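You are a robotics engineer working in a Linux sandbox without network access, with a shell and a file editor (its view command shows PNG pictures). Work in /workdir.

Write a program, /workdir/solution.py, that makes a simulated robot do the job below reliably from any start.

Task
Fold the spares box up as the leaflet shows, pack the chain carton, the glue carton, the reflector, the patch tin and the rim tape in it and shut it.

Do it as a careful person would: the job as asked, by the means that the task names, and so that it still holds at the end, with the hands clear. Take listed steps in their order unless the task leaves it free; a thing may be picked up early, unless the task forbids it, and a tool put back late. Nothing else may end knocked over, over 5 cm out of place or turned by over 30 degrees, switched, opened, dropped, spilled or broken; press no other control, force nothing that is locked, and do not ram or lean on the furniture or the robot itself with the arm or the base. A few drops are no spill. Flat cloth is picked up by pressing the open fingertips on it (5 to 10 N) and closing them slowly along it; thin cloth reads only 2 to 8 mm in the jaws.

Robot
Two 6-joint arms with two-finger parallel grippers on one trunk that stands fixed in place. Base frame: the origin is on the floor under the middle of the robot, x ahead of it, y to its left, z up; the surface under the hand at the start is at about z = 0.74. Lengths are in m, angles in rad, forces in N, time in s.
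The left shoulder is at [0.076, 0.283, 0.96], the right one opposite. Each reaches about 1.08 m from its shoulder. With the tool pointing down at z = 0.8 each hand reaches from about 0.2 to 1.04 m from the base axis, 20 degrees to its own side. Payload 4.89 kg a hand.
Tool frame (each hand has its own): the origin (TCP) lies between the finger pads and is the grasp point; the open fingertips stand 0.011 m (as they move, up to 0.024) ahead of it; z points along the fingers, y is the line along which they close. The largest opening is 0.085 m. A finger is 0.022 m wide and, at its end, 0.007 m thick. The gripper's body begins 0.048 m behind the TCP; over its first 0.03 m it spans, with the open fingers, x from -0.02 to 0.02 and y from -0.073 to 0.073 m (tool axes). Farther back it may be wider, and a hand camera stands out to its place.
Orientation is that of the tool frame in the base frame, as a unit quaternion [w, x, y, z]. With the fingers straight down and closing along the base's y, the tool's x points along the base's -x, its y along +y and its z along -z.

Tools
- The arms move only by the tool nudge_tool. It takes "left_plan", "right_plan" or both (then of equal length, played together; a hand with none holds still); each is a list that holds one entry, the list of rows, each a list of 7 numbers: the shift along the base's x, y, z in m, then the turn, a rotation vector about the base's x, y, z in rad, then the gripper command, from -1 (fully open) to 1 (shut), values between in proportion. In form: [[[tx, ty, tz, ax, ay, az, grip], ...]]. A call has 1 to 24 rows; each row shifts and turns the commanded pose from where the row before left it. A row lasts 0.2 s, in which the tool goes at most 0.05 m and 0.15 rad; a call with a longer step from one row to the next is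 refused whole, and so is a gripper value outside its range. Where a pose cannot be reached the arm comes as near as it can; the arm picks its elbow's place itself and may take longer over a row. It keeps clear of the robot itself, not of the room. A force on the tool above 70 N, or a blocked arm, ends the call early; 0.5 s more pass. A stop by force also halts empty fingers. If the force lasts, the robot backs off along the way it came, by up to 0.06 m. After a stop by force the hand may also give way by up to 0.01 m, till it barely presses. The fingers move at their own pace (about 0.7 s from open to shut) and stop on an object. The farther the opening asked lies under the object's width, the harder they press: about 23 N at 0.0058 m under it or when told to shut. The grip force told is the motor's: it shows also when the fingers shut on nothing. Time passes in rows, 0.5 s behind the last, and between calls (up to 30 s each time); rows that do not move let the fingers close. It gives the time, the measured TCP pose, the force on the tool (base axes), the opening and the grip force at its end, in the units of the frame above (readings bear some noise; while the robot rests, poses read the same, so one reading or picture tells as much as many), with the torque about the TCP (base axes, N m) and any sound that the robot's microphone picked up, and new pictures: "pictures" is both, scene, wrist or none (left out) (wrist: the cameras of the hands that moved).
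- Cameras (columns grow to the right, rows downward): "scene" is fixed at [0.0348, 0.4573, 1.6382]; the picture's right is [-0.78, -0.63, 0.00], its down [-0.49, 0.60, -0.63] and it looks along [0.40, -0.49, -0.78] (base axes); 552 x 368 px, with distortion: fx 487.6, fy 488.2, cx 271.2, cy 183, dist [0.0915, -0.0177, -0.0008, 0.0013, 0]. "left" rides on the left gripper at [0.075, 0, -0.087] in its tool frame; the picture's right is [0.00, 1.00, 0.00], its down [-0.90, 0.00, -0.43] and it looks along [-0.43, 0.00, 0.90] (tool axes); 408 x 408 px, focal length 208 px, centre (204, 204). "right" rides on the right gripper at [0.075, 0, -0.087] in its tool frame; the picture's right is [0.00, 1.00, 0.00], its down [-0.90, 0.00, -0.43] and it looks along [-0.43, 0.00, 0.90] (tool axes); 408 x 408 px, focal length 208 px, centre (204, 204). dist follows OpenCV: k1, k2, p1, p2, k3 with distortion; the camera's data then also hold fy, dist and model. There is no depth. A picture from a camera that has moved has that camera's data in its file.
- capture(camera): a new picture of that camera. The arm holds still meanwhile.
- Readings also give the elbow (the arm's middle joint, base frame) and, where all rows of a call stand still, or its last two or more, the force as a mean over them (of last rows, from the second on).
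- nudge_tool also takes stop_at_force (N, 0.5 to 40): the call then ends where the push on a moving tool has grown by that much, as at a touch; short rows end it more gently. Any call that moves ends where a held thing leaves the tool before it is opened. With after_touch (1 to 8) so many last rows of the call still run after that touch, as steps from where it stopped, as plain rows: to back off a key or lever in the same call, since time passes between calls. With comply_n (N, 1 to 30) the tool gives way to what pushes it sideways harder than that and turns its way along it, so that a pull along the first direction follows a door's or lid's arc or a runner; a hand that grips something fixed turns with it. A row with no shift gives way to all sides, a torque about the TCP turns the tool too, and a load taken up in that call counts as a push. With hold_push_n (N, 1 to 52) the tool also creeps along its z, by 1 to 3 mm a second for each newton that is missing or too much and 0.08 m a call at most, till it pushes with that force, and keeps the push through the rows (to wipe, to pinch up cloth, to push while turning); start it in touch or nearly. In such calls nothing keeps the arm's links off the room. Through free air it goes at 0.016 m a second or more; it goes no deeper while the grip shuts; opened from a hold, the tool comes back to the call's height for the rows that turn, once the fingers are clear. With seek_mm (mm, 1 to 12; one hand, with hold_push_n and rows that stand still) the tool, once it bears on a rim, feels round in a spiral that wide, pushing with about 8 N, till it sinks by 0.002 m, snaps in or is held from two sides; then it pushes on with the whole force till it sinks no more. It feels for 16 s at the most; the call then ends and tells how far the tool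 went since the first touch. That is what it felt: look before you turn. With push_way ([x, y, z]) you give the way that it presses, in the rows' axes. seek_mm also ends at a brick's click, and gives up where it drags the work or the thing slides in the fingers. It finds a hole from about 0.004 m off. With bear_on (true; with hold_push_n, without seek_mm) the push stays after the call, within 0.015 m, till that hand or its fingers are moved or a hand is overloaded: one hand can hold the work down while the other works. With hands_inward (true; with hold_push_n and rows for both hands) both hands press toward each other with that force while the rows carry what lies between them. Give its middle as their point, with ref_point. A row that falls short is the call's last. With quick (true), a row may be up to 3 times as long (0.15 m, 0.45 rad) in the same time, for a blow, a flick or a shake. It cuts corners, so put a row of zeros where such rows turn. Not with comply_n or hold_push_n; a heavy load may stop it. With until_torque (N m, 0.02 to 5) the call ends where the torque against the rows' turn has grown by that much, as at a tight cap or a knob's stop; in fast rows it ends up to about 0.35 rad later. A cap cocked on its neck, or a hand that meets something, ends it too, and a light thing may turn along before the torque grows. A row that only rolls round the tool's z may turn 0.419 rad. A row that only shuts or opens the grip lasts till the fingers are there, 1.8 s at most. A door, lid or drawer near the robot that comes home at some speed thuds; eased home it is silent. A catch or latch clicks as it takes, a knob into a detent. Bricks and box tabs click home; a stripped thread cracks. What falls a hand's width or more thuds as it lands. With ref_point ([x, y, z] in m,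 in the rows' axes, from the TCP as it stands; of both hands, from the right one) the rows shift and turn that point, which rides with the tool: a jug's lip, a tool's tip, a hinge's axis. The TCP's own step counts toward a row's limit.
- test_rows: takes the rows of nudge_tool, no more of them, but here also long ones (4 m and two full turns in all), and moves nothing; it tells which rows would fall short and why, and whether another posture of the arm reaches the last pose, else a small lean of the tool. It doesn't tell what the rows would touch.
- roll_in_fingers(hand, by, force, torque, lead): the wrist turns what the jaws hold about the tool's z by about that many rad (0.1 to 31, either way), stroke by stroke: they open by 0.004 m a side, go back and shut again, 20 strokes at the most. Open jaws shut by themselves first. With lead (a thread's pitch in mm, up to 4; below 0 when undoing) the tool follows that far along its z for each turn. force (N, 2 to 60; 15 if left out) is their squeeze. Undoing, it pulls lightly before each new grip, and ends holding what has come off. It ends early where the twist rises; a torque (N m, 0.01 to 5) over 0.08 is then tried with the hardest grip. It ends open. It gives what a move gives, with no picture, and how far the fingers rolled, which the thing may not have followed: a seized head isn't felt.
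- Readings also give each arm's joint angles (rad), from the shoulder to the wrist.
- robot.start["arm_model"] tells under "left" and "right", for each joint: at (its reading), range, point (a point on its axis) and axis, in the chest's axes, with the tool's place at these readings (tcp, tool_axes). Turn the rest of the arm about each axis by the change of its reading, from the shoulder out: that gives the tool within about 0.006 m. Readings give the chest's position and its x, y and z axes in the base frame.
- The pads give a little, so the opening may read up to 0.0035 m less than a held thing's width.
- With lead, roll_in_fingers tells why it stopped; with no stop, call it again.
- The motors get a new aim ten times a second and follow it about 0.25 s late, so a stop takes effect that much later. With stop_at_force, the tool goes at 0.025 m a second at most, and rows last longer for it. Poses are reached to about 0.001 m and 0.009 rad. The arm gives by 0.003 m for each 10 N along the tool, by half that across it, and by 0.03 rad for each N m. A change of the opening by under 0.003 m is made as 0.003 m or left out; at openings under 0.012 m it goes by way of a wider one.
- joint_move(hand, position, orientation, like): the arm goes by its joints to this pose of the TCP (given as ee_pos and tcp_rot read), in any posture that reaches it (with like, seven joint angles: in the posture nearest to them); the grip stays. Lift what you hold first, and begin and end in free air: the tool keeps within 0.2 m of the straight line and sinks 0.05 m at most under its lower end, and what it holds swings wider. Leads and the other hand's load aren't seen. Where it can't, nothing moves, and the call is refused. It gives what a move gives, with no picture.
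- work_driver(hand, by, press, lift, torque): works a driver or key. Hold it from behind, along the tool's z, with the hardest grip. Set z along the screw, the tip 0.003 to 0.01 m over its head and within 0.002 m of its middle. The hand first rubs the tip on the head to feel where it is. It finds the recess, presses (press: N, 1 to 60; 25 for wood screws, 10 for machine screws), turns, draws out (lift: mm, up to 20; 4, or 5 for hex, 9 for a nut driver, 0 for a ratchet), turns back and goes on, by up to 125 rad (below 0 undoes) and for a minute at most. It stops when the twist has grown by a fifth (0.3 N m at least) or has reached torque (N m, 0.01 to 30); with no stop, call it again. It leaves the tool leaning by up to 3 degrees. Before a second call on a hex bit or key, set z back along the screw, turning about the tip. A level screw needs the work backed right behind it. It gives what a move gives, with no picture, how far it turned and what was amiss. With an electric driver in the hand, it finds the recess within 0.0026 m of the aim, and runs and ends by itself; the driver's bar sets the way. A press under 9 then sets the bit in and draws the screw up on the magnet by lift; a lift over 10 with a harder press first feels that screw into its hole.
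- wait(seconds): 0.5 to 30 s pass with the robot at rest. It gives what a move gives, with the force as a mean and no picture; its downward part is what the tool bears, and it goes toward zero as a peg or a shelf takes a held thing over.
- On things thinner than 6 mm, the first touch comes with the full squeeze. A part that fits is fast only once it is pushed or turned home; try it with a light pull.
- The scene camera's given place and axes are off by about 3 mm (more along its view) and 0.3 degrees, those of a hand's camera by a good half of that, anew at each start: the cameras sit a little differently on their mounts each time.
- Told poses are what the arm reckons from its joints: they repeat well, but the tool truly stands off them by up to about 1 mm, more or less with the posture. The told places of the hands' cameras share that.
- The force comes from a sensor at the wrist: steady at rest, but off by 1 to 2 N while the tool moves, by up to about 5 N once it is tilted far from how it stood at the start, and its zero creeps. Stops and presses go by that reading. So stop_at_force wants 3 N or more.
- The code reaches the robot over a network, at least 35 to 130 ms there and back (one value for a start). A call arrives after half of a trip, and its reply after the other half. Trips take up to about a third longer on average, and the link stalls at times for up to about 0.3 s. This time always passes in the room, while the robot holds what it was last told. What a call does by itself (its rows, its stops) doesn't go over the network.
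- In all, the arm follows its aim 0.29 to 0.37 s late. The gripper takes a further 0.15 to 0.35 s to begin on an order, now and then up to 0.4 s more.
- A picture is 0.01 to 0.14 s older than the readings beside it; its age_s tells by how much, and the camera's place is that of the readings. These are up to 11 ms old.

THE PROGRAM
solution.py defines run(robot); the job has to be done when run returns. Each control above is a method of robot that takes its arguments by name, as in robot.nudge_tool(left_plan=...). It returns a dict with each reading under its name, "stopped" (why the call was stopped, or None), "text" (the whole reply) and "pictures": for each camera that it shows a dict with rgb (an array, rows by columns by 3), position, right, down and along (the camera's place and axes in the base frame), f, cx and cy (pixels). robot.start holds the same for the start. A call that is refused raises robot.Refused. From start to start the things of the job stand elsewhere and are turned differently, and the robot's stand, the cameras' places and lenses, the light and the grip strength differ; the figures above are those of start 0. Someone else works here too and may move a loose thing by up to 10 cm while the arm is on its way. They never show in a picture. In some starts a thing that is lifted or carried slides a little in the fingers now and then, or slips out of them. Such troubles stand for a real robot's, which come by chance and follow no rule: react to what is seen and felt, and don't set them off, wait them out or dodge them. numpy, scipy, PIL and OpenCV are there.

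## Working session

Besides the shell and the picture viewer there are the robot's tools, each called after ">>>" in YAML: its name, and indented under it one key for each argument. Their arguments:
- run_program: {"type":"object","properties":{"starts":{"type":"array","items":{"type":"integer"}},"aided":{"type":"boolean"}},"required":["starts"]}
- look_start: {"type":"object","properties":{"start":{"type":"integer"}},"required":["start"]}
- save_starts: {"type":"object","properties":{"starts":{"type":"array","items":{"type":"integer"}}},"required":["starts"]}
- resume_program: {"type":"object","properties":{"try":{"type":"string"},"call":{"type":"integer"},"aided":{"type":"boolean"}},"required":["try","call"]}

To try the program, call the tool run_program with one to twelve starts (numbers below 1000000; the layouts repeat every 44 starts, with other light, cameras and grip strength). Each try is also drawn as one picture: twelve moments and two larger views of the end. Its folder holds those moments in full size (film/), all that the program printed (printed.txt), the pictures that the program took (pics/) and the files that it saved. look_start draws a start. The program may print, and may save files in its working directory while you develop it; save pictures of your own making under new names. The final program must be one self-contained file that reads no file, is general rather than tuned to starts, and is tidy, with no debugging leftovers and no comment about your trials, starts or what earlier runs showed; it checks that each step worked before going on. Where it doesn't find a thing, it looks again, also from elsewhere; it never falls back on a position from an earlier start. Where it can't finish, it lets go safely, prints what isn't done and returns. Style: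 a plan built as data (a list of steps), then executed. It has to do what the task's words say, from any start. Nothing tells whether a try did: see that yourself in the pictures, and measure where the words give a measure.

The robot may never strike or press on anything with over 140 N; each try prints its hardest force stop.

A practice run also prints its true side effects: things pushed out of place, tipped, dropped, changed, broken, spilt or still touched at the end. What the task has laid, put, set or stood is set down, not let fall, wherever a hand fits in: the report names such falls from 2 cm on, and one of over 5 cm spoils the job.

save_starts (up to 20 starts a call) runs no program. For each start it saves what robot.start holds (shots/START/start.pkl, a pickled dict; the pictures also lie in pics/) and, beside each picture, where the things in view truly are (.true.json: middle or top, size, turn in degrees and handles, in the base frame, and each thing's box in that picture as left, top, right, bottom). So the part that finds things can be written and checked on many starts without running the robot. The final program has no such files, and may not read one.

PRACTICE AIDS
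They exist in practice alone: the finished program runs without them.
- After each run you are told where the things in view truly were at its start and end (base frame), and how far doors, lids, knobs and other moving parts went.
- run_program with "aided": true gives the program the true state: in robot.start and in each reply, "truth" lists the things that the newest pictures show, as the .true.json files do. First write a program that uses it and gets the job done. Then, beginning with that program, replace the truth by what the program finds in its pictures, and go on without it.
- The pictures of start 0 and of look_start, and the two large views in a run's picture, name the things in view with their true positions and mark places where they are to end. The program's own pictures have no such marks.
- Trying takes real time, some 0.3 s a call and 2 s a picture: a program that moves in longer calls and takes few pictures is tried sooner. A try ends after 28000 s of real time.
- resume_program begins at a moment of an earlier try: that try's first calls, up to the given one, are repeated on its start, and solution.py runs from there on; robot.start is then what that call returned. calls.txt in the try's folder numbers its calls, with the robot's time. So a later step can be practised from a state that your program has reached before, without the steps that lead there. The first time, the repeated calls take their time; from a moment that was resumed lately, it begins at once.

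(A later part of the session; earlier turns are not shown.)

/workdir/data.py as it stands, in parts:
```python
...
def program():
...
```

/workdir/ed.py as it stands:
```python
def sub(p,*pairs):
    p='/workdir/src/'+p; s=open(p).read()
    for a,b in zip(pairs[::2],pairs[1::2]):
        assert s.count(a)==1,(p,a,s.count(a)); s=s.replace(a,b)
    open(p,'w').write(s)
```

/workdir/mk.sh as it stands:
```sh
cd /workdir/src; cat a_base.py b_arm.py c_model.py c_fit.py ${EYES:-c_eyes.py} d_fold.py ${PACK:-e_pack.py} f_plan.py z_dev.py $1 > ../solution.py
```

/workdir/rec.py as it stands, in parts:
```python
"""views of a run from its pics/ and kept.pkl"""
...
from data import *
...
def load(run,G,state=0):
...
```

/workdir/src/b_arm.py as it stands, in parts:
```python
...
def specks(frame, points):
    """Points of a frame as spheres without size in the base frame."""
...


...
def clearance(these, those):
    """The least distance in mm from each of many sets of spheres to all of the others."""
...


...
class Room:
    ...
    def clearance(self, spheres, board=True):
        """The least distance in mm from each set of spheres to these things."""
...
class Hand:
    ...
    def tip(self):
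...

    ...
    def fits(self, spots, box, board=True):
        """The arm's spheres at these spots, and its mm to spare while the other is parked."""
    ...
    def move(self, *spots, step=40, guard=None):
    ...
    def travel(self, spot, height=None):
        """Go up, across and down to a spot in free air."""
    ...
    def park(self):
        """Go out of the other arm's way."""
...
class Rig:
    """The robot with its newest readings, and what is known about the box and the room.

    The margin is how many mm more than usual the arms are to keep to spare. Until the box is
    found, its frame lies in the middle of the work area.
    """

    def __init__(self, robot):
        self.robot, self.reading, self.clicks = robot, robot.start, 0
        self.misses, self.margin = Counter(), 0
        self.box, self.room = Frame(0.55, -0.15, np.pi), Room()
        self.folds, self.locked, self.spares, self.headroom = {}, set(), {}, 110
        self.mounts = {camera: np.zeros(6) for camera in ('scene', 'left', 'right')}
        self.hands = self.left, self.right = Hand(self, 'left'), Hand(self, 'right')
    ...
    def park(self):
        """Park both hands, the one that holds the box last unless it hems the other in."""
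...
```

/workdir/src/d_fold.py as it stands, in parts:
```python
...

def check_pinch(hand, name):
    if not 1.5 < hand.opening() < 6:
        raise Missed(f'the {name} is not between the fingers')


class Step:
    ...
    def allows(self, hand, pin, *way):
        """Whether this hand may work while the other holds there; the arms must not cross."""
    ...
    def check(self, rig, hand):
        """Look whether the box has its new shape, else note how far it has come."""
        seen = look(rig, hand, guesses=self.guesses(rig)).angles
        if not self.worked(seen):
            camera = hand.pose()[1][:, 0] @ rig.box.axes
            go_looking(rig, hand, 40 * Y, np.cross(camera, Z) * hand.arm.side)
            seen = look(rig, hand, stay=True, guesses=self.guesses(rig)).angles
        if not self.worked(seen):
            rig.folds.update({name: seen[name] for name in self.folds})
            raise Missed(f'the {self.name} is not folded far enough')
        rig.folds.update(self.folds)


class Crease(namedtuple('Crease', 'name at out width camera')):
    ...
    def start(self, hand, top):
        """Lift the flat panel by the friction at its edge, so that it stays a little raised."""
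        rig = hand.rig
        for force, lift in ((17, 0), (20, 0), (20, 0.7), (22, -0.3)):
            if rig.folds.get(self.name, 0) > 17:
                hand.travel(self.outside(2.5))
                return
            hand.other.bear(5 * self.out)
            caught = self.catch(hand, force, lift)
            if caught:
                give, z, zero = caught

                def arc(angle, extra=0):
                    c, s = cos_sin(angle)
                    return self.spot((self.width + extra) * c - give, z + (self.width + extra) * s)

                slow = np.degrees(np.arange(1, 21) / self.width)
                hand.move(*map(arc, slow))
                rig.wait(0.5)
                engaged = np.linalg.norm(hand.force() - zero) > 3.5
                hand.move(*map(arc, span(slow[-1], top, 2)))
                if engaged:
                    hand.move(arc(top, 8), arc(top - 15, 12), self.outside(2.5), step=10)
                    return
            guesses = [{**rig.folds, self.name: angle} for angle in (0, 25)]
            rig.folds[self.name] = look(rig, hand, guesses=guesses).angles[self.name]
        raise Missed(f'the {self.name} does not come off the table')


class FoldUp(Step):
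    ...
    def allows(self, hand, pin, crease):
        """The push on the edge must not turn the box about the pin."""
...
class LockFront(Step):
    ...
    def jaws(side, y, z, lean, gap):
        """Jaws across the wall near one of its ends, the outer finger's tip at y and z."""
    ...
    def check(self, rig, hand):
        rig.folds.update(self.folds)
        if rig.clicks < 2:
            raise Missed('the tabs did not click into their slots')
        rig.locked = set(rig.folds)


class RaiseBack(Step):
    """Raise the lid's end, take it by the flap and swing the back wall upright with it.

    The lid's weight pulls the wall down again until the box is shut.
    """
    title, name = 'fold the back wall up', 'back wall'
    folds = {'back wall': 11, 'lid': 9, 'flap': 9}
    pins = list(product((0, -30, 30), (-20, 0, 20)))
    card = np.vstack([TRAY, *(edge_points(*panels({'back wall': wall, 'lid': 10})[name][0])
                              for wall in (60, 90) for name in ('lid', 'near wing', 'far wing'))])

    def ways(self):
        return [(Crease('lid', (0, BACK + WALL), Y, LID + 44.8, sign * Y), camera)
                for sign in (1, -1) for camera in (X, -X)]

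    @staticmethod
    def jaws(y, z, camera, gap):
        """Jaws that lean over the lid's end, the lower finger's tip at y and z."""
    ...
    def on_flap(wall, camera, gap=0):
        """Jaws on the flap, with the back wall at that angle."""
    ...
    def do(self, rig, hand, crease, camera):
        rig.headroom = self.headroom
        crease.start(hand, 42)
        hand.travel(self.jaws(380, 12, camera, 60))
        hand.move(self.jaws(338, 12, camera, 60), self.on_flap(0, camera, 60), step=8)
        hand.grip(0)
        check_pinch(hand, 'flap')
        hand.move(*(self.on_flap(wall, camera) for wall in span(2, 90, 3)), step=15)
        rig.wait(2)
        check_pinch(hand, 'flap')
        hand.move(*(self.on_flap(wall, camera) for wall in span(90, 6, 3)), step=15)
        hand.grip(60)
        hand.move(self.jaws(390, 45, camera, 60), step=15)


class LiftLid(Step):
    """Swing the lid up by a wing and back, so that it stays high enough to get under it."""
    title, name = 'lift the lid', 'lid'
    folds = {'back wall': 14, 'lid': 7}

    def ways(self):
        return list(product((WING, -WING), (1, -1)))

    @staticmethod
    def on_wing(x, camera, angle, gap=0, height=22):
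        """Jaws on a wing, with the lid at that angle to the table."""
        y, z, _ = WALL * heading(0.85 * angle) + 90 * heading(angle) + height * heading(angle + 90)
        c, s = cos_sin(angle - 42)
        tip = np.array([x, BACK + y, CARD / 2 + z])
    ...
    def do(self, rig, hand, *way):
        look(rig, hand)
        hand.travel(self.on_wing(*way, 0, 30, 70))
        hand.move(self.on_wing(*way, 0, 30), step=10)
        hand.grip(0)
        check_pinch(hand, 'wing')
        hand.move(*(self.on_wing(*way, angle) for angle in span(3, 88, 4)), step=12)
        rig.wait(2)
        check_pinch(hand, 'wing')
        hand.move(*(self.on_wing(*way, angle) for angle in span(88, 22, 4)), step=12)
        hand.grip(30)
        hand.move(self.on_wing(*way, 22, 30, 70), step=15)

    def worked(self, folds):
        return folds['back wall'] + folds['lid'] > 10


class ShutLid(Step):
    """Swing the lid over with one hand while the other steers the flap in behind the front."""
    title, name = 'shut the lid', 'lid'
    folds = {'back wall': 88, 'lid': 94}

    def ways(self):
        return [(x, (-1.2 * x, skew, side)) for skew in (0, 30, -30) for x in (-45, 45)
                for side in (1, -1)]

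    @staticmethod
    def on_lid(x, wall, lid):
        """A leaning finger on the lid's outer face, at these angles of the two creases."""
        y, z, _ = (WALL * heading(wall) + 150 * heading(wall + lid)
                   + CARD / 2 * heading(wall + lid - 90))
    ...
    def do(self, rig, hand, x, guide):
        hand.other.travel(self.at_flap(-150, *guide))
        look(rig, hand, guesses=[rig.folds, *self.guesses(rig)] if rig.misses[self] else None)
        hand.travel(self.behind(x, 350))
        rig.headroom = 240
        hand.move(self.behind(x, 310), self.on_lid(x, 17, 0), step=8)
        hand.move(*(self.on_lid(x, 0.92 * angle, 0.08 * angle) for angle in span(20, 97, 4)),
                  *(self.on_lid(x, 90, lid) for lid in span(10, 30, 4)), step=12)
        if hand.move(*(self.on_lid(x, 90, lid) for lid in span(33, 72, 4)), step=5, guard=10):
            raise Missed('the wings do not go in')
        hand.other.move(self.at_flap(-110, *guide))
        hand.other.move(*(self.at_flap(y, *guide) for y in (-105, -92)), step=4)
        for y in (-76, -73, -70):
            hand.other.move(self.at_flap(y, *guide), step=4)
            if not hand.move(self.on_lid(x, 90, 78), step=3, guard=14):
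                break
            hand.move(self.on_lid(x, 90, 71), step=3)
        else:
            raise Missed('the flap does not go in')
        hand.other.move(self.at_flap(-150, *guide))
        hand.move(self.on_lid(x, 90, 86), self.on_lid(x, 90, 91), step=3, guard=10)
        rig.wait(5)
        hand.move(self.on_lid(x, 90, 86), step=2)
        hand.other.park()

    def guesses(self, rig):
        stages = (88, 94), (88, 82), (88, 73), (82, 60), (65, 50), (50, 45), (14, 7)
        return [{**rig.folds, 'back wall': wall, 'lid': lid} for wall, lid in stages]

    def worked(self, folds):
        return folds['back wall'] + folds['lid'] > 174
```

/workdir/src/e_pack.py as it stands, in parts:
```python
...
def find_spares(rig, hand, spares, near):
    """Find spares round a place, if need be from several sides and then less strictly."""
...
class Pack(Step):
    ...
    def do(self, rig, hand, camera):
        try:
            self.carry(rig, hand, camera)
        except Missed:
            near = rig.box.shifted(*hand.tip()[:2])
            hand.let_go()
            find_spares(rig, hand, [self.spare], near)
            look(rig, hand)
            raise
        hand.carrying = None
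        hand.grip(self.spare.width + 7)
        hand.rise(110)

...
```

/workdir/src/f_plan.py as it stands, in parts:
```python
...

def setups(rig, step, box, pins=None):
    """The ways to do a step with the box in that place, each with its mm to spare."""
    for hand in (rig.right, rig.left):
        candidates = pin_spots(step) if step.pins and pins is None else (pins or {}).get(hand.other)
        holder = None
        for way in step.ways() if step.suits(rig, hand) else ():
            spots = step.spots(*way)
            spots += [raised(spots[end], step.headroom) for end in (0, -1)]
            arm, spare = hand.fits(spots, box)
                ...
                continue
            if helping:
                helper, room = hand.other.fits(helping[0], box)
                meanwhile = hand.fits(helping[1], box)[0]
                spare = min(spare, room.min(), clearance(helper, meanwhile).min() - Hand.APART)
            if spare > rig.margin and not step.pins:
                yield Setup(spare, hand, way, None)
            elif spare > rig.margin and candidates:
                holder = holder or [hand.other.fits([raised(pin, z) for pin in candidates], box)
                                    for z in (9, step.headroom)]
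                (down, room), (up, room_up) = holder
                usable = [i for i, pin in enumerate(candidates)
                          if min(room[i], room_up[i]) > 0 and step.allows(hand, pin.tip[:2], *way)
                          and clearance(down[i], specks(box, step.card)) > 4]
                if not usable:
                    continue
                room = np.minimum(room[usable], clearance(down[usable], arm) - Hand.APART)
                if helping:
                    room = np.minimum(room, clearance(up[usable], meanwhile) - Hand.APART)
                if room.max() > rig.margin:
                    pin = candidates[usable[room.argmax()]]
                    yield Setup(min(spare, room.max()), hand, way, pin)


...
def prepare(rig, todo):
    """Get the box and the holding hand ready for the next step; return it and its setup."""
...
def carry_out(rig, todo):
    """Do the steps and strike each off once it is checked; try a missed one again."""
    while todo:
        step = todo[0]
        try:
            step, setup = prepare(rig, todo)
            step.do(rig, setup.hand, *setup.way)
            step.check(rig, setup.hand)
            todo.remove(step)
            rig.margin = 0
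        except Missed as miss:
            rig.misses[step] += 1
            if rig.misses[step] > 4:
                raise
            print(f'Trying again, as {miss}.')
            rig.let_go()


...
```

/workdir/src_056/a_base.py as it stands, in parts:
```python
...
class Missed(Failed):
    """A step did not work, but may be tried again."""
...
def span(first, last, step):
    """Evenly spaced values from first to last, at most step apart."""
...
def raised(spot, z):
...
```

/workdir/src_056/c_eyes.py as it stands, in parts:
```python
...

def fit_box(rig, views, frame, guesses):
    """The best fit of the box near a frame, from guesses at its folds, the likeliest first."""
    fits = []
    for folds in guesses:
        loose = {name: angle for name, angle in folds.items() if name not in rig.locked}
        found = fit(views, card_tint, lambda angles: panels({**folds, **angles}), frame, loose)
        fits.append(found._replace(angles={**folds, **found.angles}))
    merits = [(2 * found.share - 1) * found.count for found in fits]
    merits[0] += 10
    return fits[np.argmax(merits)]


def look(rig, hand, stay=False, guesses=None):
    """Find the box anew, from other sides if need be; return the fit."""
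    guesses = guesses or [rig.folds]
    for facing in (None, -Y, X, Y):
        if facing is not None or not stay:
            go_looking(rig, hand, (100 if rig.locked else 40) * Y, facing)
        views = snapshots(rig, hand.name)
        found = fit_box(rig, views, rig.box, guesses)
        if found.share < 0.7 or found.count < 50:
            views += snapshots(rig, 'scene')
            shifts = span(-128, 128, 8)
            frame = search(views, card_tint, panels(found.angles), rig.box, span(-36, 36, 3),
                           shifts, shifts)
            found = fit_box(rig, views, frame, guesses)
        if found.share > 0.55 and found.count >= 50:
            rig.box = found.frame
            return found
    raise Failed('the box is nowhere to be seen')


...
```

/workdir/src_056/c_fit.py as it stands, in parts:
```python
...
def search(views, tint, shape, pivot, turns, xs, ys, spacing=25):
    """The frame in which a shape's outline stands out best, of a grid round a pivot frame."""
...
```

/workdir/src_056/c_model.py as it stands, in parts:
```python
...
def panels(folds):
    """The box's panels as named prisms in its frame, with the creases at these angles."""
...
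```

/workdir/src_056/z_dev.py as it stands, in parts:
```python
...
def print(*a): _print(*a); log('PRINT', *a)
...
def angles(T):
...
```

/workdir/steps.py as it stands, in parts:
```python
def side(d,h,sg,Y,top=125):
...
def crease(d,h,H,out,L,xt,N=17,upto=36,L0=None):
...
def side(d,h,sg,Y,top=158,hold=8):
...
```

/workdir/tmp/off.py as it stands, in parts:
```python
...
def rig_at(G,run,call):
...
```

```bash
cd /workdir; python3 - <<'P'
from ed import sub
sub('f_plan.py','''                holder = holder or [hand.other.fits([raised(pin, z) for pin in candidates], box)
                                    for z in (9, step.headroom)]
                (down, room), (up, room_up) = holder
                usable = [i for i, pin in enumerate(candidates)
                          if min(room[i], room_up[i]) > 0 and step.allows(hand, pin.tip[:2], *way)
                          and clearance(down[i], specks(box, step.card)) > 4]
                if not usable:
''','''                down, up, room = holder = holder or holding(hand.other, step, box, candidates)
                usable = [i for i, pin in enumerate(candidates)
                          if room[i] > 0 and step.allows(hand, pin.tip[:2], *way)]
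                if not usable:
''','''def setups(rig, step, box, pins=None):''','''def holding(hand, step, box, pins):
    """The arm's spheres at each pin and above it, and its mm to spare; none if it is in the way."""
    down, room = hand.fits(pins, box)
    up, room_up = hand.fits([raised(pin, step.headroom) for pin in pins], box)
    free = (room_up > 0) & (clearance(down, specks(box, step.card)) > 4)
    return down, up, room * free


def setups(rig, step, box, pins=None):''')
P
sh mk.sh; time python3 tmp/f5.py 2>&1 | cut -c1-200
```

```text
0 Rr(63, 51, 100) pin[30  0]/-150 yaw 193 || 1 Rr(63, 51, 100) pin[30  0]/-150 yaw 189 || 2 Rr(63, 58, 100) pin[-30   0]/-30 yaw 149
3 Rr(63, 51, 100) pin[30  0]/-150 yaw 149 || 4 Rr(63, 51, 100) pin[30  0]/-150 yaw 187 || 5 Rr(63, 51, 100) pin[30  0]/-150 yaw 201
6 Rr(63, 58, 100) pin[-30   0]/-30 yaw 194 || 7 Rr(63, 51, 100) pin[30  0]/-150 yaw 180 || 8 Rr(63, 51, 100) pin[30  0]/-150 yaw 197
9 Rr(43, 35, 100) pin[-30 -20]/0 yaw 175 || 10 Rr(63, 51, 100) pin[30  0]/-150 yaw 193 || 11 Rr(63, 51, 100) pin[30  0]/-150 yaw 197
12 Rr(63, 51, 100) pin[30  0]/-150 yaw 178 || 13 Rr(63, 51, 100) pin[30  0]/-150 yaw 197 || 14 Rr(63, 51, 100) pin[30  0]/-150 yaw 176
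15 Rr(43, 35, 100) pin[-30 -20]/0 yaw 172 || 16 Rr(63, 51, 100) pin[30  0]/-150 yaw 179 || 17 Rr(63, 51, 100) pin[30  0]/-150 yaw 189
18 Rr(63, 51, 100) pin[30  0]/-150 yaw 169 || 19 Rr(23, 35, 100) pin[-30   0]/0 yaw 199 || 20 Rr(63, 58, 100) pin[-30   0]/-30 yaw 156
21 Rr(63, 51, 100) pin[30  0]/-150 yaw 183 || 22 Rr(63, 51, 100) pin[30  0]/-150 yaw 170 || 23 Rr(63, 51, 100) pin[30  0]/-150 yaw 157
24 Rr(63, 51, 100) pin[30  0]/-150 yaw 170 || 25 Rr(63, 51, 100) pin[30  0]/-150 yaw 168 || 26 Rr(23, 35, 100) pin[-30   0]/0 yaw 170
27 Rr(63, 51, 100) pin[30  0]/-150 yaw 188 || 28 Rr(63, 51, 100) pin[30  0]/-150 yaw 178 || 29 Rr(63, 51, 100) pin[30  0]/-150 yaw 198
30 Rr(23, 35, 100) pin[-30   0]/0 yaw 171 || 31 Rr(63, 51, 100) pin[30  0]/-150 yaw 185 || 32 Rr(63, 51, 100) pin[30  0]/-150 yaw 179
33 Rr(63, 51, 100) pin[30  0]/-150 yaw 200 || 34 Rr(63, 51, 100) pin[30  0]/-150 yaw 197 || 35 Rr(23, 35, 100) pin[-30   0]/0 yaw 202
36 Rr(23, 35, 100) pin[-30   0]/0 yaw 167 || 37 Rr(63, 51, 100) pin[30  0]/-150 yaw 193 || 38 Rr(63, 51, 100) pin[30  0]/-150 yaw 195
39 Rr(63, 51, 100) pin[30  0]/-150 yaw 183 || 40 Rr(43, 35, 100) pin[-30 -20]/0 yaw 177 || 41 Rr(63, 51, 100) pin[30  0]/-150 yaw 181
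42 Rr(44, 58, 100) pin[-30  20]/-30 yaw 167 || 43 Rr(63, 51, 100) pin[30  0]/-150 yaw 165
real	2m12.911s
user	4m14.954s
sys	0m1.201s
```

```bash
cd /workdir; python3 - <<'P'
from ed import sub
sub('d_fold.py','''        if not self.worked(seen):
            rig.folds.update({name: seen[name] for name in self.folds})
            raise Missed(f'the {self.name} is not folded far enough')
        rig.folds.update(self.folds)
''','''        if not self.worked(seen):
            raise Missed(f'the {self.name} is not folded far enough')
        rig.folds.update({name: angle if abs(seen[name] - angle) < 8 else seen[name]
                          for name, angle in self.folds.items()})

    def take_stock(self, rig):
        """Look how a miss has left the box."""
        seen = look(rig, rig.right, guesses=self.guesses(rig)).angles
        rig.folds.update({name: seen[name] for name in self.folds})
''','''        """Look whether the box has its new shape, else note how far it has come."""
''','''        """Look whether the box has its new shape, in doubt from a second side."""
''','''            if rig.folds.get(self.name, 0) > 17:
''','''            if height_of(rig, self.name) > 18:
''','''def check_pinch(hand, name):''','''def height_of(rig, name):
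    """How high a panel of the box reaches."""
    return panels(rig.folds)[name][..., 2].max()


def check_pinch(hand, name):''','''class RaiseBack(Step):''','''class SwingLid(Step):
    """A step that swings the lid, which has to end up turned by the least angle in all.

    The stages are angles of the back wall and the lid at which it may come to rest.
    """
    stages, least = (), 0

    def guesses(self, rig):
        return [{**rig.folds, **self.folds, 'back wall': wall, 'lid': lid}
                for wall, lid in self.stages]

    def worked(self, folds):
        return folds['back wall'] + folds['lid'] > self.least


class RaiseBack(SwingLid):''','''    folds = {'back wall': 11, 'lid': 9, 'flap': 9}
''','''    folds = {'back wall': 11, 'lid': 9, 'flap': 9}
    stages, least = ((11, 9), (23, 12), (2, 8), (0, 0)), 8
''','''        crease.start(hand, 42)
        hand.travel(self.jaws(380, 12, camera, 60))
        hand.move(self.jaws(338, 12, camera, 60), self.on_flap(0, camera, 60), step=8)
''','''        crease.start(hand, 42)
        z = max(12, height_of(rig, 'flap') - 30)
        hand.travel(self.jaws(380, z, camera, 60))
        hand.move(self.jaws(338 - (z - 12) / 3, z, camera, 60), self.on_flap(0, camera, 60), step=8)
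''','''class LiftLid(Step):''','''class LiftLid(SwingLid):''','''    folds = {'back wall': 14, 'lid': 7}
''','''    folds = {'back wall': 14, 'lid': 7}
    stages, least = ((14, 7), (25, 12), (7, 4), (0, 0)), 10
''','''        hand.move(self.on_wing(*way, 22, 30, 70), step=15)

    def worked(self, folds):
        return folds['back wall'] + folds['lid'] > 10
''','''        hand.move(self.on_wing(*way, 22, 30, 70), step=15)
''','''class ShutLid(Step):''','''class ShutLid(SwingLid):''','''    folds = {'back wall': 88, 'lid': 94}
''','''    folds = {'back wall': 88, 'lid': 94}
    stages, least = ((88, 94), (88, 82), (88, 73), (82, 60), (65, 50), (50, 45), (14, 7)), 174
''','''        look(rig, hand, guesses=[rig.folds, *self.guesses(rig)] if rig.misses[self] else None)
''','''        look(rig, hand)
''','''        hand.other.park()

    def guesses(self, rig):
        stages = (88, 94), (88, 82), (88, 73), (82, 60), (65, 50), (50, 45), (14, 7)
        return [{**rig.folds, 'back wall': wall, 'lid': lid} for wall, lid in stages]

    def worked(self, folds):
        return folds['back wall'] + folds['lid'] > 174
''','''        hand.other.park()
''')
sub('f_plan.py','''    while todo:
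        step = todo[0]
        try:
            step, setup = prepare(rig, todo)
''','''    missed = None
    while todo:
        step = todo[0]
        try:
            if missed:
                missed.take_stock(rig)
            step, setup = prepare(rig, todo)
''','''            rig.margin = 0
        except Missed as miss:
''','''            rig.margin, missed = 0, None
        except Missed as miss:
            missed = step
''')
sub('e_pack.py','''            find_spares(rig, hand, [self.spare], near)
            look(rig, hand)
''','''            find_spares(rig, hand, [self.spare], near)
''')
sub('c_eyes.py','''def fit_box(rig, views, frame, guesses):
    """The best fit of the box near a frame, from guesses at its folds, the likeliest first."""
    fits = []
    for folds in guesses:
''','''def fit_box(rig, views, frames, guesses):
    """The best fit of the box from guesses at its frame and its folds, the likeliest first."""
    fits = []
    for frame, folds in zip(frames, guesses):
''','''        found = fit_box(rig, views, rig.box, guesses)
''','''        found = fit_box(rig, views, [rig.box] * len(guesses), guesses)
''','''            frame = search(views, card_tint, panels(found.angles), rig.box, span(-36, 36, 3),
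                           shifts, shifts)
            found = fit_box(rig, views, frame, guesses)
''','''            frames = [search(views, card_tint, panels(folds), rig.box, span(-36, 36, 3),
                             shifts, shifts) for folds in guesses]
            found = fit_box(rig, views, frames, guesses)
''')
P
sh lg.sh 055 2>/dev/null | grep -h "seen" | sed 's/|.*//' | sort | uniq -c | sort -k3 | head -120 | awk '{printf "%s;", $0} END {print ""}' | tr -s ' '
```

```text
(no output)
```

```bash
cd /workdir; cat lg.sh; ls runs | tail -30 | tr '\n' ' '; grep -h "seen" runs/055*/log.txt | sed 's/|.*//' | tr -s ' ' '\n' | grep = | python3 -c "
import sys,collections
d=collections.defaultdict(list)
for l in sys.stdin:
    k,v=l.strip().split('='); d[k].append(int(v))
for k,v in d.items(): print(k, sorted(collections.Counter(v).items()))"
```

```text
cat /workdir/runs/$1/log.txt | sed "s/  */ /g; s/\[ /[/g; s/Not done.*//" | tr '\n' ';' | sed 's/;>/\n>/g'; echo
049_start83 050_start0 051_start74 052_start74 053_start79 054_start70 055_start125 055_start44 055_start45 055_start50 055_start51 055_start55 055_start56 055_start58 055_start71 055_start72 055_start78 055_start86 056_start442 056_start443 056_start444 056_start445 056_start448 056_start450 056_start453 056_start455 056_start457 056_start458 056_start460 056_start475 fs [(84, 2), (86, 2), (87, 4), (88, 8), (89, 7), (90, 1), (91, 1), (92, 2), (93, 4), (94, 1), (95, 3), (96, 1)]
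ns [(86, 7), (87, 5), (88, 6), (89, 6), (90, 1), (92, 4), (93, 6), (94, 1)]
fbe [(89, 1), (90, 4), (91, 6), (92, 1)]
ffe [(90, 1), (91, 7), (92, 4)]
nfe [(91, 12)]
nbe [(91, 12)]
fw [(38, 1), (39, 1), (40, 1), (41, 6), (42, 1), (43, 1), (44, 1)]
wt [(5, 1), (6, 2), (7, 5), (8, 2), (9, 2)]
iw [(45, 2), (46, 2), (47, 6), (49, 2)]
bw [(11, 12), (14, 12), (88, 12)]
l [(7, 12), (9, 12), (94, 12)]
fW [(89, 1), (91, 1), (94, 4), (95, 2), (96, 4)]
nW [(89, 1), (90, 10), (92, 1)]
f [(1, 2), (2, 1), (3, 1), (4, 3), (5, 1), (6, 2), (7, 1), (70, 1), (72, 1), (73, 5), (74, 3), (75, 2)]
```

```bash
cd /workdir; cat tmp/off.py; cat tmp/y2.py | head -40; ls runs/055_start44 runs/055_start44/pics | head -30
```

```text
"""offline rig at a kept picture of a run"""
import sys; sys.path.insert(0,'/workdir')
from rec import *
from scipy.spatial.transform import Rotation
def rig_at(G,run,call):
    K,S,view=load(run,G); k=[k for k in K if k['call']<=call][-1]; st=[s for s in S if s['call']<=call][-1]
    class R:
        start=dict(k['reading'],arm_model=S[0]['model']); Refused=KeyError
    rig=G['Rig'](R); G['restore'](rig,st); rig.box=G['Frame'](*k['est']); rig.folds=dict(k['folds'])
    for h in rig.hands: h.gap=min(85,round(h.opening()))
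    return rig,k,st
def kinematic(G,rig,report):
    def follow(s,tcps,tools,step=40,guard=None):
        report(s,np.array(tcps),np.array(tools)); x,y,z,w=Rotation.from_matrix(tools[-1]).as_quat(); rig.reading=dict(rig.reading); rig.reading[s.name+'_ee_pos']=tcps[-1]; rig.reading[s.name+'_tcp_rot']=[w,x,y,z]; s.aim=s.pose()
    G['Hand'].follow=follow
from off import *
import copy
from multiprocessing import Pool
G=program(); D=pickle.load(open('/workdir/tmp/items.pkl','rb')); Frame=G['Frame']
class Rg: pass
HIDE='h' in sys.argv; INBOX='b' in sys.argv
def mk(d):
    v=object.__new__(G['View']); v.__dict__.update(copy.deepcopy(d['view'])); rig=Rg(); rig.room=Rg(); rig.room.board=Frame(*d['board']); rig.box=Frame(*d['box'])
    rig.spares={n:Frame(*c,y) for n,(c,y) in d['all'].items()}; return v,rig
def one(a):
    i,name,mod,neg=a; d=D[i]; v,rig=mk(d); sp=[s for s in G['SPARES'] if s.name==name][0]; sp=mod(sp) if mod else sp; true=rig.spares[name]
    z=G['ground_at'](rig,true)
    if HIDE and d['leaflet']: v.hide(G['LEAFLET'].shape,Frame(*d['leaflet']))
    if (z==3)!=INBOX: return None
    for solid,f in G['others'](rig,sp): v.hide(solid,f)
    if neg: v.hide({'a':G['block'](sp.length+8,sp.width+8,sp.height,z)},true)
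    near=rig.room.board if neg else true.shifted(3,-2,5); turns=[0] if sp.is_round else G['span'](-90,90,6)
    for sh in ((G['span'](-160,160,4),) if neg else (G['span'](-12,12,4),G['span'](-8,8,4))):
        so=sp.sought(rig,z); fr=G['search']([v],so.tint,so.shape,near,turns,sh,sh,4*so.spacing); f=G['fit']([v],so.tint,lambda _:so.shape,fr,spacing=so.spacing); near=f.frame
    return (f.share if f.count>20 else 0),np.linalg.norm(true.to_local(near.origin)[:2]),d['run'][-2:],d['call'],d['items'][name][2],i
def ev(name,mod=None,neg=True,show=4):
    idx=[i for i,d in enumerate(D) if name in d['items']]
    with Pool(2) as p:
        P=[r for r in p.map(one,[(i,name,mod,False) for i in idx]) if r]; N=[r for r in p.map(one,[(i,name,mod,True) for i in idx[::2]]) if r] if neg else []
    s=np.array([r[0] for r in P]); e=np.array([r[1] for r in P])
    print(name,len(P),'share',np.percentile(s,[0,5,20,50]),'err',np.percentile(e,[50,90,100]),'neg',np.sort([r[0] for r in N])[::-1][:5],'worst',[(r[2],r[3],round(r[0],2),round(r[1],1)) for r in sorted(P)[:show]],flush=True); return P,N
if __name__=='__main__':
    for s in G['SPARES']: ev(s.name)
runs/055_start44:
calls.txt
film
film.png
kept.pkl
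log.txt
pics
printed.txt
solution.py
states.json

runs/055_start44/pics:
000_left.json
000_left.png
000_right.json
000_right.png
000_scene.json
000_scene.png
004_left.json
004_left.png
005_right.json
005_right.png
007_right.json
007_right.png
011_left.json
011_left.png
017_right.json
017_right.png
022_right.json
022_right.png
```

```bash
cd /workdir; cat rec.py; sh mk.sh; cat > tmp/l1.py <<'P'
from off import *
import glob
from multiprocessing import Pool
G=program()
def go(run):
    K,S,view=load(run,G); out=[]
    for k in K:
        if not k['locked'] or k['hand']=='scene' or 'spares box' not in k['T'] or 'lid' not in k['T'] or 'back wall' not in k['T']: continue
        rig,_,st=rig_at(G,run,k['call']); v=view(k); T=k['T']; tr=G['frame_from'](T)
        step=[s for s in G['PLAN'] if s.title==k['step']][0]
        tb,tl=T['back wall']['now'],T['lid']['now']
        gs=[rig.folds]
        if isinstance(step,G['SwingLid']) and abs(tb+tl-rig.folds.get('back wall',0)-rig.folds.get('lid',0))>9: gs=step.guesses(rig)
        elif isinstance(step,G['FoldUp']) and k is [q for q in K if q['step']==k['step']][-1]: gs=step.guesses(rig)
        row=[k['step'][-12:],k['call'],tb,tl]
        for lock in (k['locked'],k['locked']-{'back wall','lid'}):
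            rig.locked=lock; f=G['fit_box'](rig,[v],[rig.box]*len(gs),gs); e=G['_err'](f.frame,tr)
            row+=[f.share,np.hypot(*e[:2]),f.angles.get('back wall',0),f.angles.get('lid',0)]
        out.append(row)
    return out
if __name__=='__main__':
    runs=[r.split('/')[-1] for r in sorted(glob.glob('/workdir/runs/055_*'))]
    with Pool(2) as p: R=sum(p.map(go,runs),[])
    import collections; D=collections.defaultdict(list)
    for r in R: D[r[0]+(' shut' if r[2]>60 else ' up' if r[2]+r[3]>10 else '')].append(r[2:])
    np.set_printoptions(precision=2,suppress=True,linewidth=200)
    for n,a in D.items():
        a=np.array(a); tot=a[:,0]+a[:,1]
        print(f"{n:18s} n{len(a)} true {tot.min():.0f}..{tot.max():.0f} | locked sh {a[:,2].min():.2f}/{np.median(a[:,2]):.2f} err {np.median(a[:,3]):.1f}/{a[:,3].max():.1f} | loose sh {a[:,6].min():.2f}/{np.median(a[:,6]):.2f} err {np.median(a[:,7]):.1f}/{a[:,7].max():.1f} dtot {(a[:,8]+a[:,9]-tot).min():.1f}..{(a[:,8]+a[:,9]-tot).max():.1f} dbw {(a[:,8]-a[:,0]).min():.0f}..{(a[:,8]-a[:,0]).max():.0f}")
P
cd tmp; OMP_NUM_THREADS=1 python3 l1.py
```

```text
"""views of a run from its pics/ and kept.pkl"""
import sys,json,time; sys.path.insert(0,'/workdir')
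from data import *
from vis import loadpic,truth
def load(run,G,state=0):
    d=f'/workdir/runs/{run}/'; K=pickle.load(open(d+'kept.pkl','rb')); S=json.load(open(d+'states.json')); files=sorted(glob.glob(d+'pics/*.png'),key=lambda f:int(os.path.basename(f).split('_')[0]))
    files=[f for f in files if not os.path.basename(f).startswith('000')]
    for k,f in zip(K,files): assert k['hand'] in f,(k['hand'],f); k['file']=f
    def view(k,mounts=None):
        class R: start=dict(k['reading'],arm_model=S[0]['model'])
        R.start.setdefault('chest position',[0,0,0.96]); rig=G['Rig'](R)
        if mounts: rig.mounts={c:np.array(m) for c,m in mounts.items()}
        pic=loadpic(k['file']); v=G['View'](rig,k['hand'],pic); v.rgb=pic['rgb']; return v
    return K,S,view
 far wing up up    n18 true 20..23 | locked sh 0.67/0.86 err 3.1/5.5 | loose sh 0.77/0.90 err 2.9/4.6 dtot -0.8..2.4 dbw -5..3
 far wing up       n24 true 0..0 | locked sh 0.82/0.95 err 1.8/5.1 | loose sh 0.86/0.97 err 1.7/4.0 dtot -0.4..1.8 dbw -3..3
near wing up       n41 true -0..6 | locked sh 0.65/0.92 err 2.4/5.7 | loose sh 0.89/0.95 err 2.1/5.5 dtot -0.8..2.6 dbw -3..5
 the flap up       n12 true 0..0 | locked sh 0.88/0.96 err 1.8/6.4 | loose sh 0.86/0.97 err 2.2/6.5 dtot -0.9..1.4 dbw -3..2
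lift the lid       n9 true 3..4 | locked sh 0.68/0.82 err 3.4/5.5 | loose sh 0.84/0.94 err 3.3/5.4 dtot -0.6..1.2 dbw -4..4
lift the lid up    n12 true 20..23 | locked sh 0.78/0.89 err 3.3/5.6 | loose sh 0.79/0.89 err 3.4/5.6 dtot -1.6..0.9 dbw -3..4
shut the lid shut  n12 true 182..182 | locked sh 0.63/0.88 err 2.8/4.9 | loose sh 0.62/0.93 err 3.6/5.8 dtot -9.1..-0.1 dbw -7..0
 glue carton up    n4 true 20..21 | locked sh 0.85/0.93 err 2.2/4.3 | loose sh 0.86/0.94 err 2.2/4.3 dtot -0.8..0.3 dbw -0..2
back wall up       n4 true -0..0 | locked sh 0.64/0.78 err 2.6/5.6 | loose sh 0.87/0.89 err 1.8/5.6 dtot -0.3..3.0 dbw 1..4
chain carton up    n3 true 20..20 | locked sh 0.00/0.60 err 1.1/7.3 | loose sh 0.00/0.58 err 1.1/7.3 dtot -0.4..0.2 dbw -0..1
he patch tin up    n3 true 20..21 | locked sh 0.66/0.69 err 4.3/5.9 | loose sh 0.67/0.74 err 4.3/5.6 dtot -1.3..4.0 dbw -2..2
back wall up up    n1 true 20..20 | locked sh 0.92/0.92 err 1.1/1.1 | loose sh 0.94/0.94 err 1.2/1.2 dtot -0.3..-0.3 dbw 2..2
```

```bash
cd /workdir; python3 - <<'P'
from ed import sub
sub('d_fold.py','''        rig.locked = set(rig.folds)
''','''        rig.locked = set(rig.folds) - {'back wall', 'lid'}
''','''        hand.move(self.on_lid(x, 90, 86), step=2)
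''','''        hand.move(self.on_lid(x, 90, 86), step=2)
        rig.locked |= set(self.folds)
''')
sub('b_arm.py','''    The margin is how many mm more than usual the arms are to keep to spare. Until the box is
    found, its frame lies in the middle of the work area.
''','''    The margin is how many mm more than usual the arms are to keep to spare. Locked folds are
    not measured any more. Until the box is found, its frame lies in the middle of the work area.
''')
P
sh mk.sh; time sh fk.sh | cut -c1-130
```

```text
0 l|llll|rllrrrrrrlr|rrr n420 9s sp4 arm 16 room 8 l [ 30 -75] 0;l [-0 50] 0;l [-30 -75] 8
1 l|lrll|rllrrrrrrrrrrr n406 9s sp3 arm 27 room 6 r [ 0 -25] -24;r [-90 100] 16
2 rrrrrlllrrrlrlrr|rrr n394 3s sp4 arm 16 room 18 r [-30 -50] 0
3 rrrrrlllrrrrllrr|rrr n395 3s sp4 arm 16 room 10 r [ 0 -75] 0
4 r|rrrrlllrrrrrrrr|rrr n402 6s sp3 arm 14 room 11 l [-45 -75] -8;r [0 0] -16
5 llrll|rllrrrrrlrr|rrr n380 3s sp3 arm 14 room 13 l [-45 -25] 0;l [0 0] -16
6 lrlrl|rl|lrrrrrr|rrrrr n432 5s sp3 arm 14 room 8 r [-90 150] 32;r [-15 25] -8;r [ 15 -25] 0
7 rllll|lllrllrrrrr|rrr n379 4s sp1 arm 13 room 4 l [-90 0] -8;l [-15 -25] 8
8 rlrlrlllrlrrrrrr|rrr n390 3s sp3 arm 14 room 11 l [0 0] -8
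9 rrrrrlllrllrlrlr|rrr n404 3s sp9 arm 27 room 36 l [ -0 -50] 0
10 lrrrl|rl|lrrrrrr|rrrrr n427 6s sp2 arm 14 room 8 r [-75 175] 32;r [-15 25] -8;r [ 0 -50] -8
11 rllll|l|ll|rlrrrrrrrrr n397 10s sp4 arm 23 room 7 l [-30 0] -32;l [-15 25] 0;l [-45 125] 32
12 lrlrllllrlrrrrrr|rrr n384 3s sp1 arm 14 room 4 l [0 0] 16
13 llrrl|rllrlrrrrrrrrr n381 3s sp3 arm 15 room 9 l [-15 25] 8
14 l|lrlr|rllrrrrrrrr|rrr n425 7s sp4 arm 23 room 10 r [ 30 150] 24;r [0 0] -32;r [0 0] 8
15 r|rrrrlllrllrrrrr|rrr n403 5s sp4 arm 16 room 9 l [45 -0] -8;l [0 0] 24
16 lrrrl|rllrrrrrrrrrrr n404 5s sp3 arm 14 room 12 r [-90 50] 8
17 rlrrrlllrrrrrrrrrrr n367 2s sp12 arm 22 room 22 
18 llrrrl|llrrrrrrrrrrr n387 3s sp3 arm 14 room 20 l [ 0 25] 0
19 r|rrlrll|l|rrrrrrrrrrr n429 8s sp6 arm 26 room 27 r [ 45 -50] 16;r [ 0 25] 0;r [ -45 -100] -24
20 lrrrr|lll|rrrrrrrrrrr n392 4s sp8 arm 22 room 23 r [-15 -75] 0;l [ -0 -75] 0
21 lllll|lllrrrrrrr|rrrr n398 4s sp10 arm 24 room 13 r [-90 25] 0;r [-0 50] 0
22 l|rlrl|lllrrrrllrr|rrr n422 8s sp4 arm 16 room 22 r [ 0 100] 8;r [ -30 -100] 0;l [-15 -75] 0
23 rrrrllllrrrrlrrr|rrr n392 3s sp0 arm 16 room 10 r [0 0] 24
24 lrrrl|lllrrrrrrrr|rrr n392 3s sp3 arm 14 room 21 r [-30 -25] 0;r [0 0] 8
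25 llrrl|lllrrrrrrrr|rrr n410 4s sp2 arm 15 room 18 l [ -45 -100] 0;r [0 0] 24
26 l|rrrllll|rlrrrrlrrrr n383 10s sp6 arm 18 room 15 r [ 30 -50] -24;l [-15 -75] 8
27 rrrrl|rl|l|rrrrrrrrrrr n430 9s sp-2 arm 10 room 8 r [-90 125] 32;r [-15 25] -8;r [ 0 -75] 0
28 rllrlll|lrrrrlllr|rrr n419 3s sp2 arm 14 room 5 l [0 0] -8;l [0 0] 24
29 llrrl|rllrrrrrrrrrrr n403 5s sp1 arm 14 room 16 r [-90 125] 32
30 rllrrl|llrllrlrlrrrr n386 3s sp3 arm 14 room 22 l [ 0 25] 0
31 rlllllllrllrrrrrrrr n352 2s sp3 arm 14 room 13 
32 lllll|lllrrrrrrr|llrr n408 5s sp3 arm 14 room 14 r [-15 -75] 0;l [-15 -75] -16
33 llrrl|rllrrrrrlrr|rrr n423 4s sp3 arm 14 room 26 r [-15 0] 32;r [0 0] -16
34 l|llrl|rl|lrrrrrrrrrrr n433 8s sp5 arm 24 room 16 r [-30 -25] -16;l [-75 150] 24;r [-15 -0] -8
35 rllrl|rll|rrrrrrrrrr|r n415 12s sp6 arm 20 room 34 r [30 25] 0;r [ -45 -100] -24;r [ 30 -25] 8
36 rrrrrl|llrrrrrrrr|rrr n403 3s sp3 arm 14 room 8 l [-0 25] 0;l [-15 -25] 0
37 r|llrl|rl|lrrrrrrrrrrr n432 7s sp3 arm 14 room 26 r [-45 -25] -8;l [-90 75] 40;r [0 0] -16
38 l|rlrll|llrrrlrlrr|rrr n427 9s sp5 arm 24 room 13 l [-60 -25] 0;l [-0 25] 0;l [0 0] 8
39 lllrrlllrlrrrrrrrrr n371 3s sp1 arm 14 room 4 
40 lrrrrlllrrrrrrrrrrr n360 2s sp3 arm 14 room 13 
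41 rrrrrlllrrrrrrrrrrr n372 2s sp3 arm 14 room 9 
42 r|lrlr|rllrrrrrrrr|rrr n426 9s sp9 arm 17 room 23 r [ 60 200] 16;r [-15 -0] -40;r [ 0 -25] 24
43 lrrrllll|rlrrrrlrrrr n372 4s sp6 arm 23 room 11 l [-15 -75] 0
real	1m56.674s
user	3m45.936s
sys	0m1.098s
```

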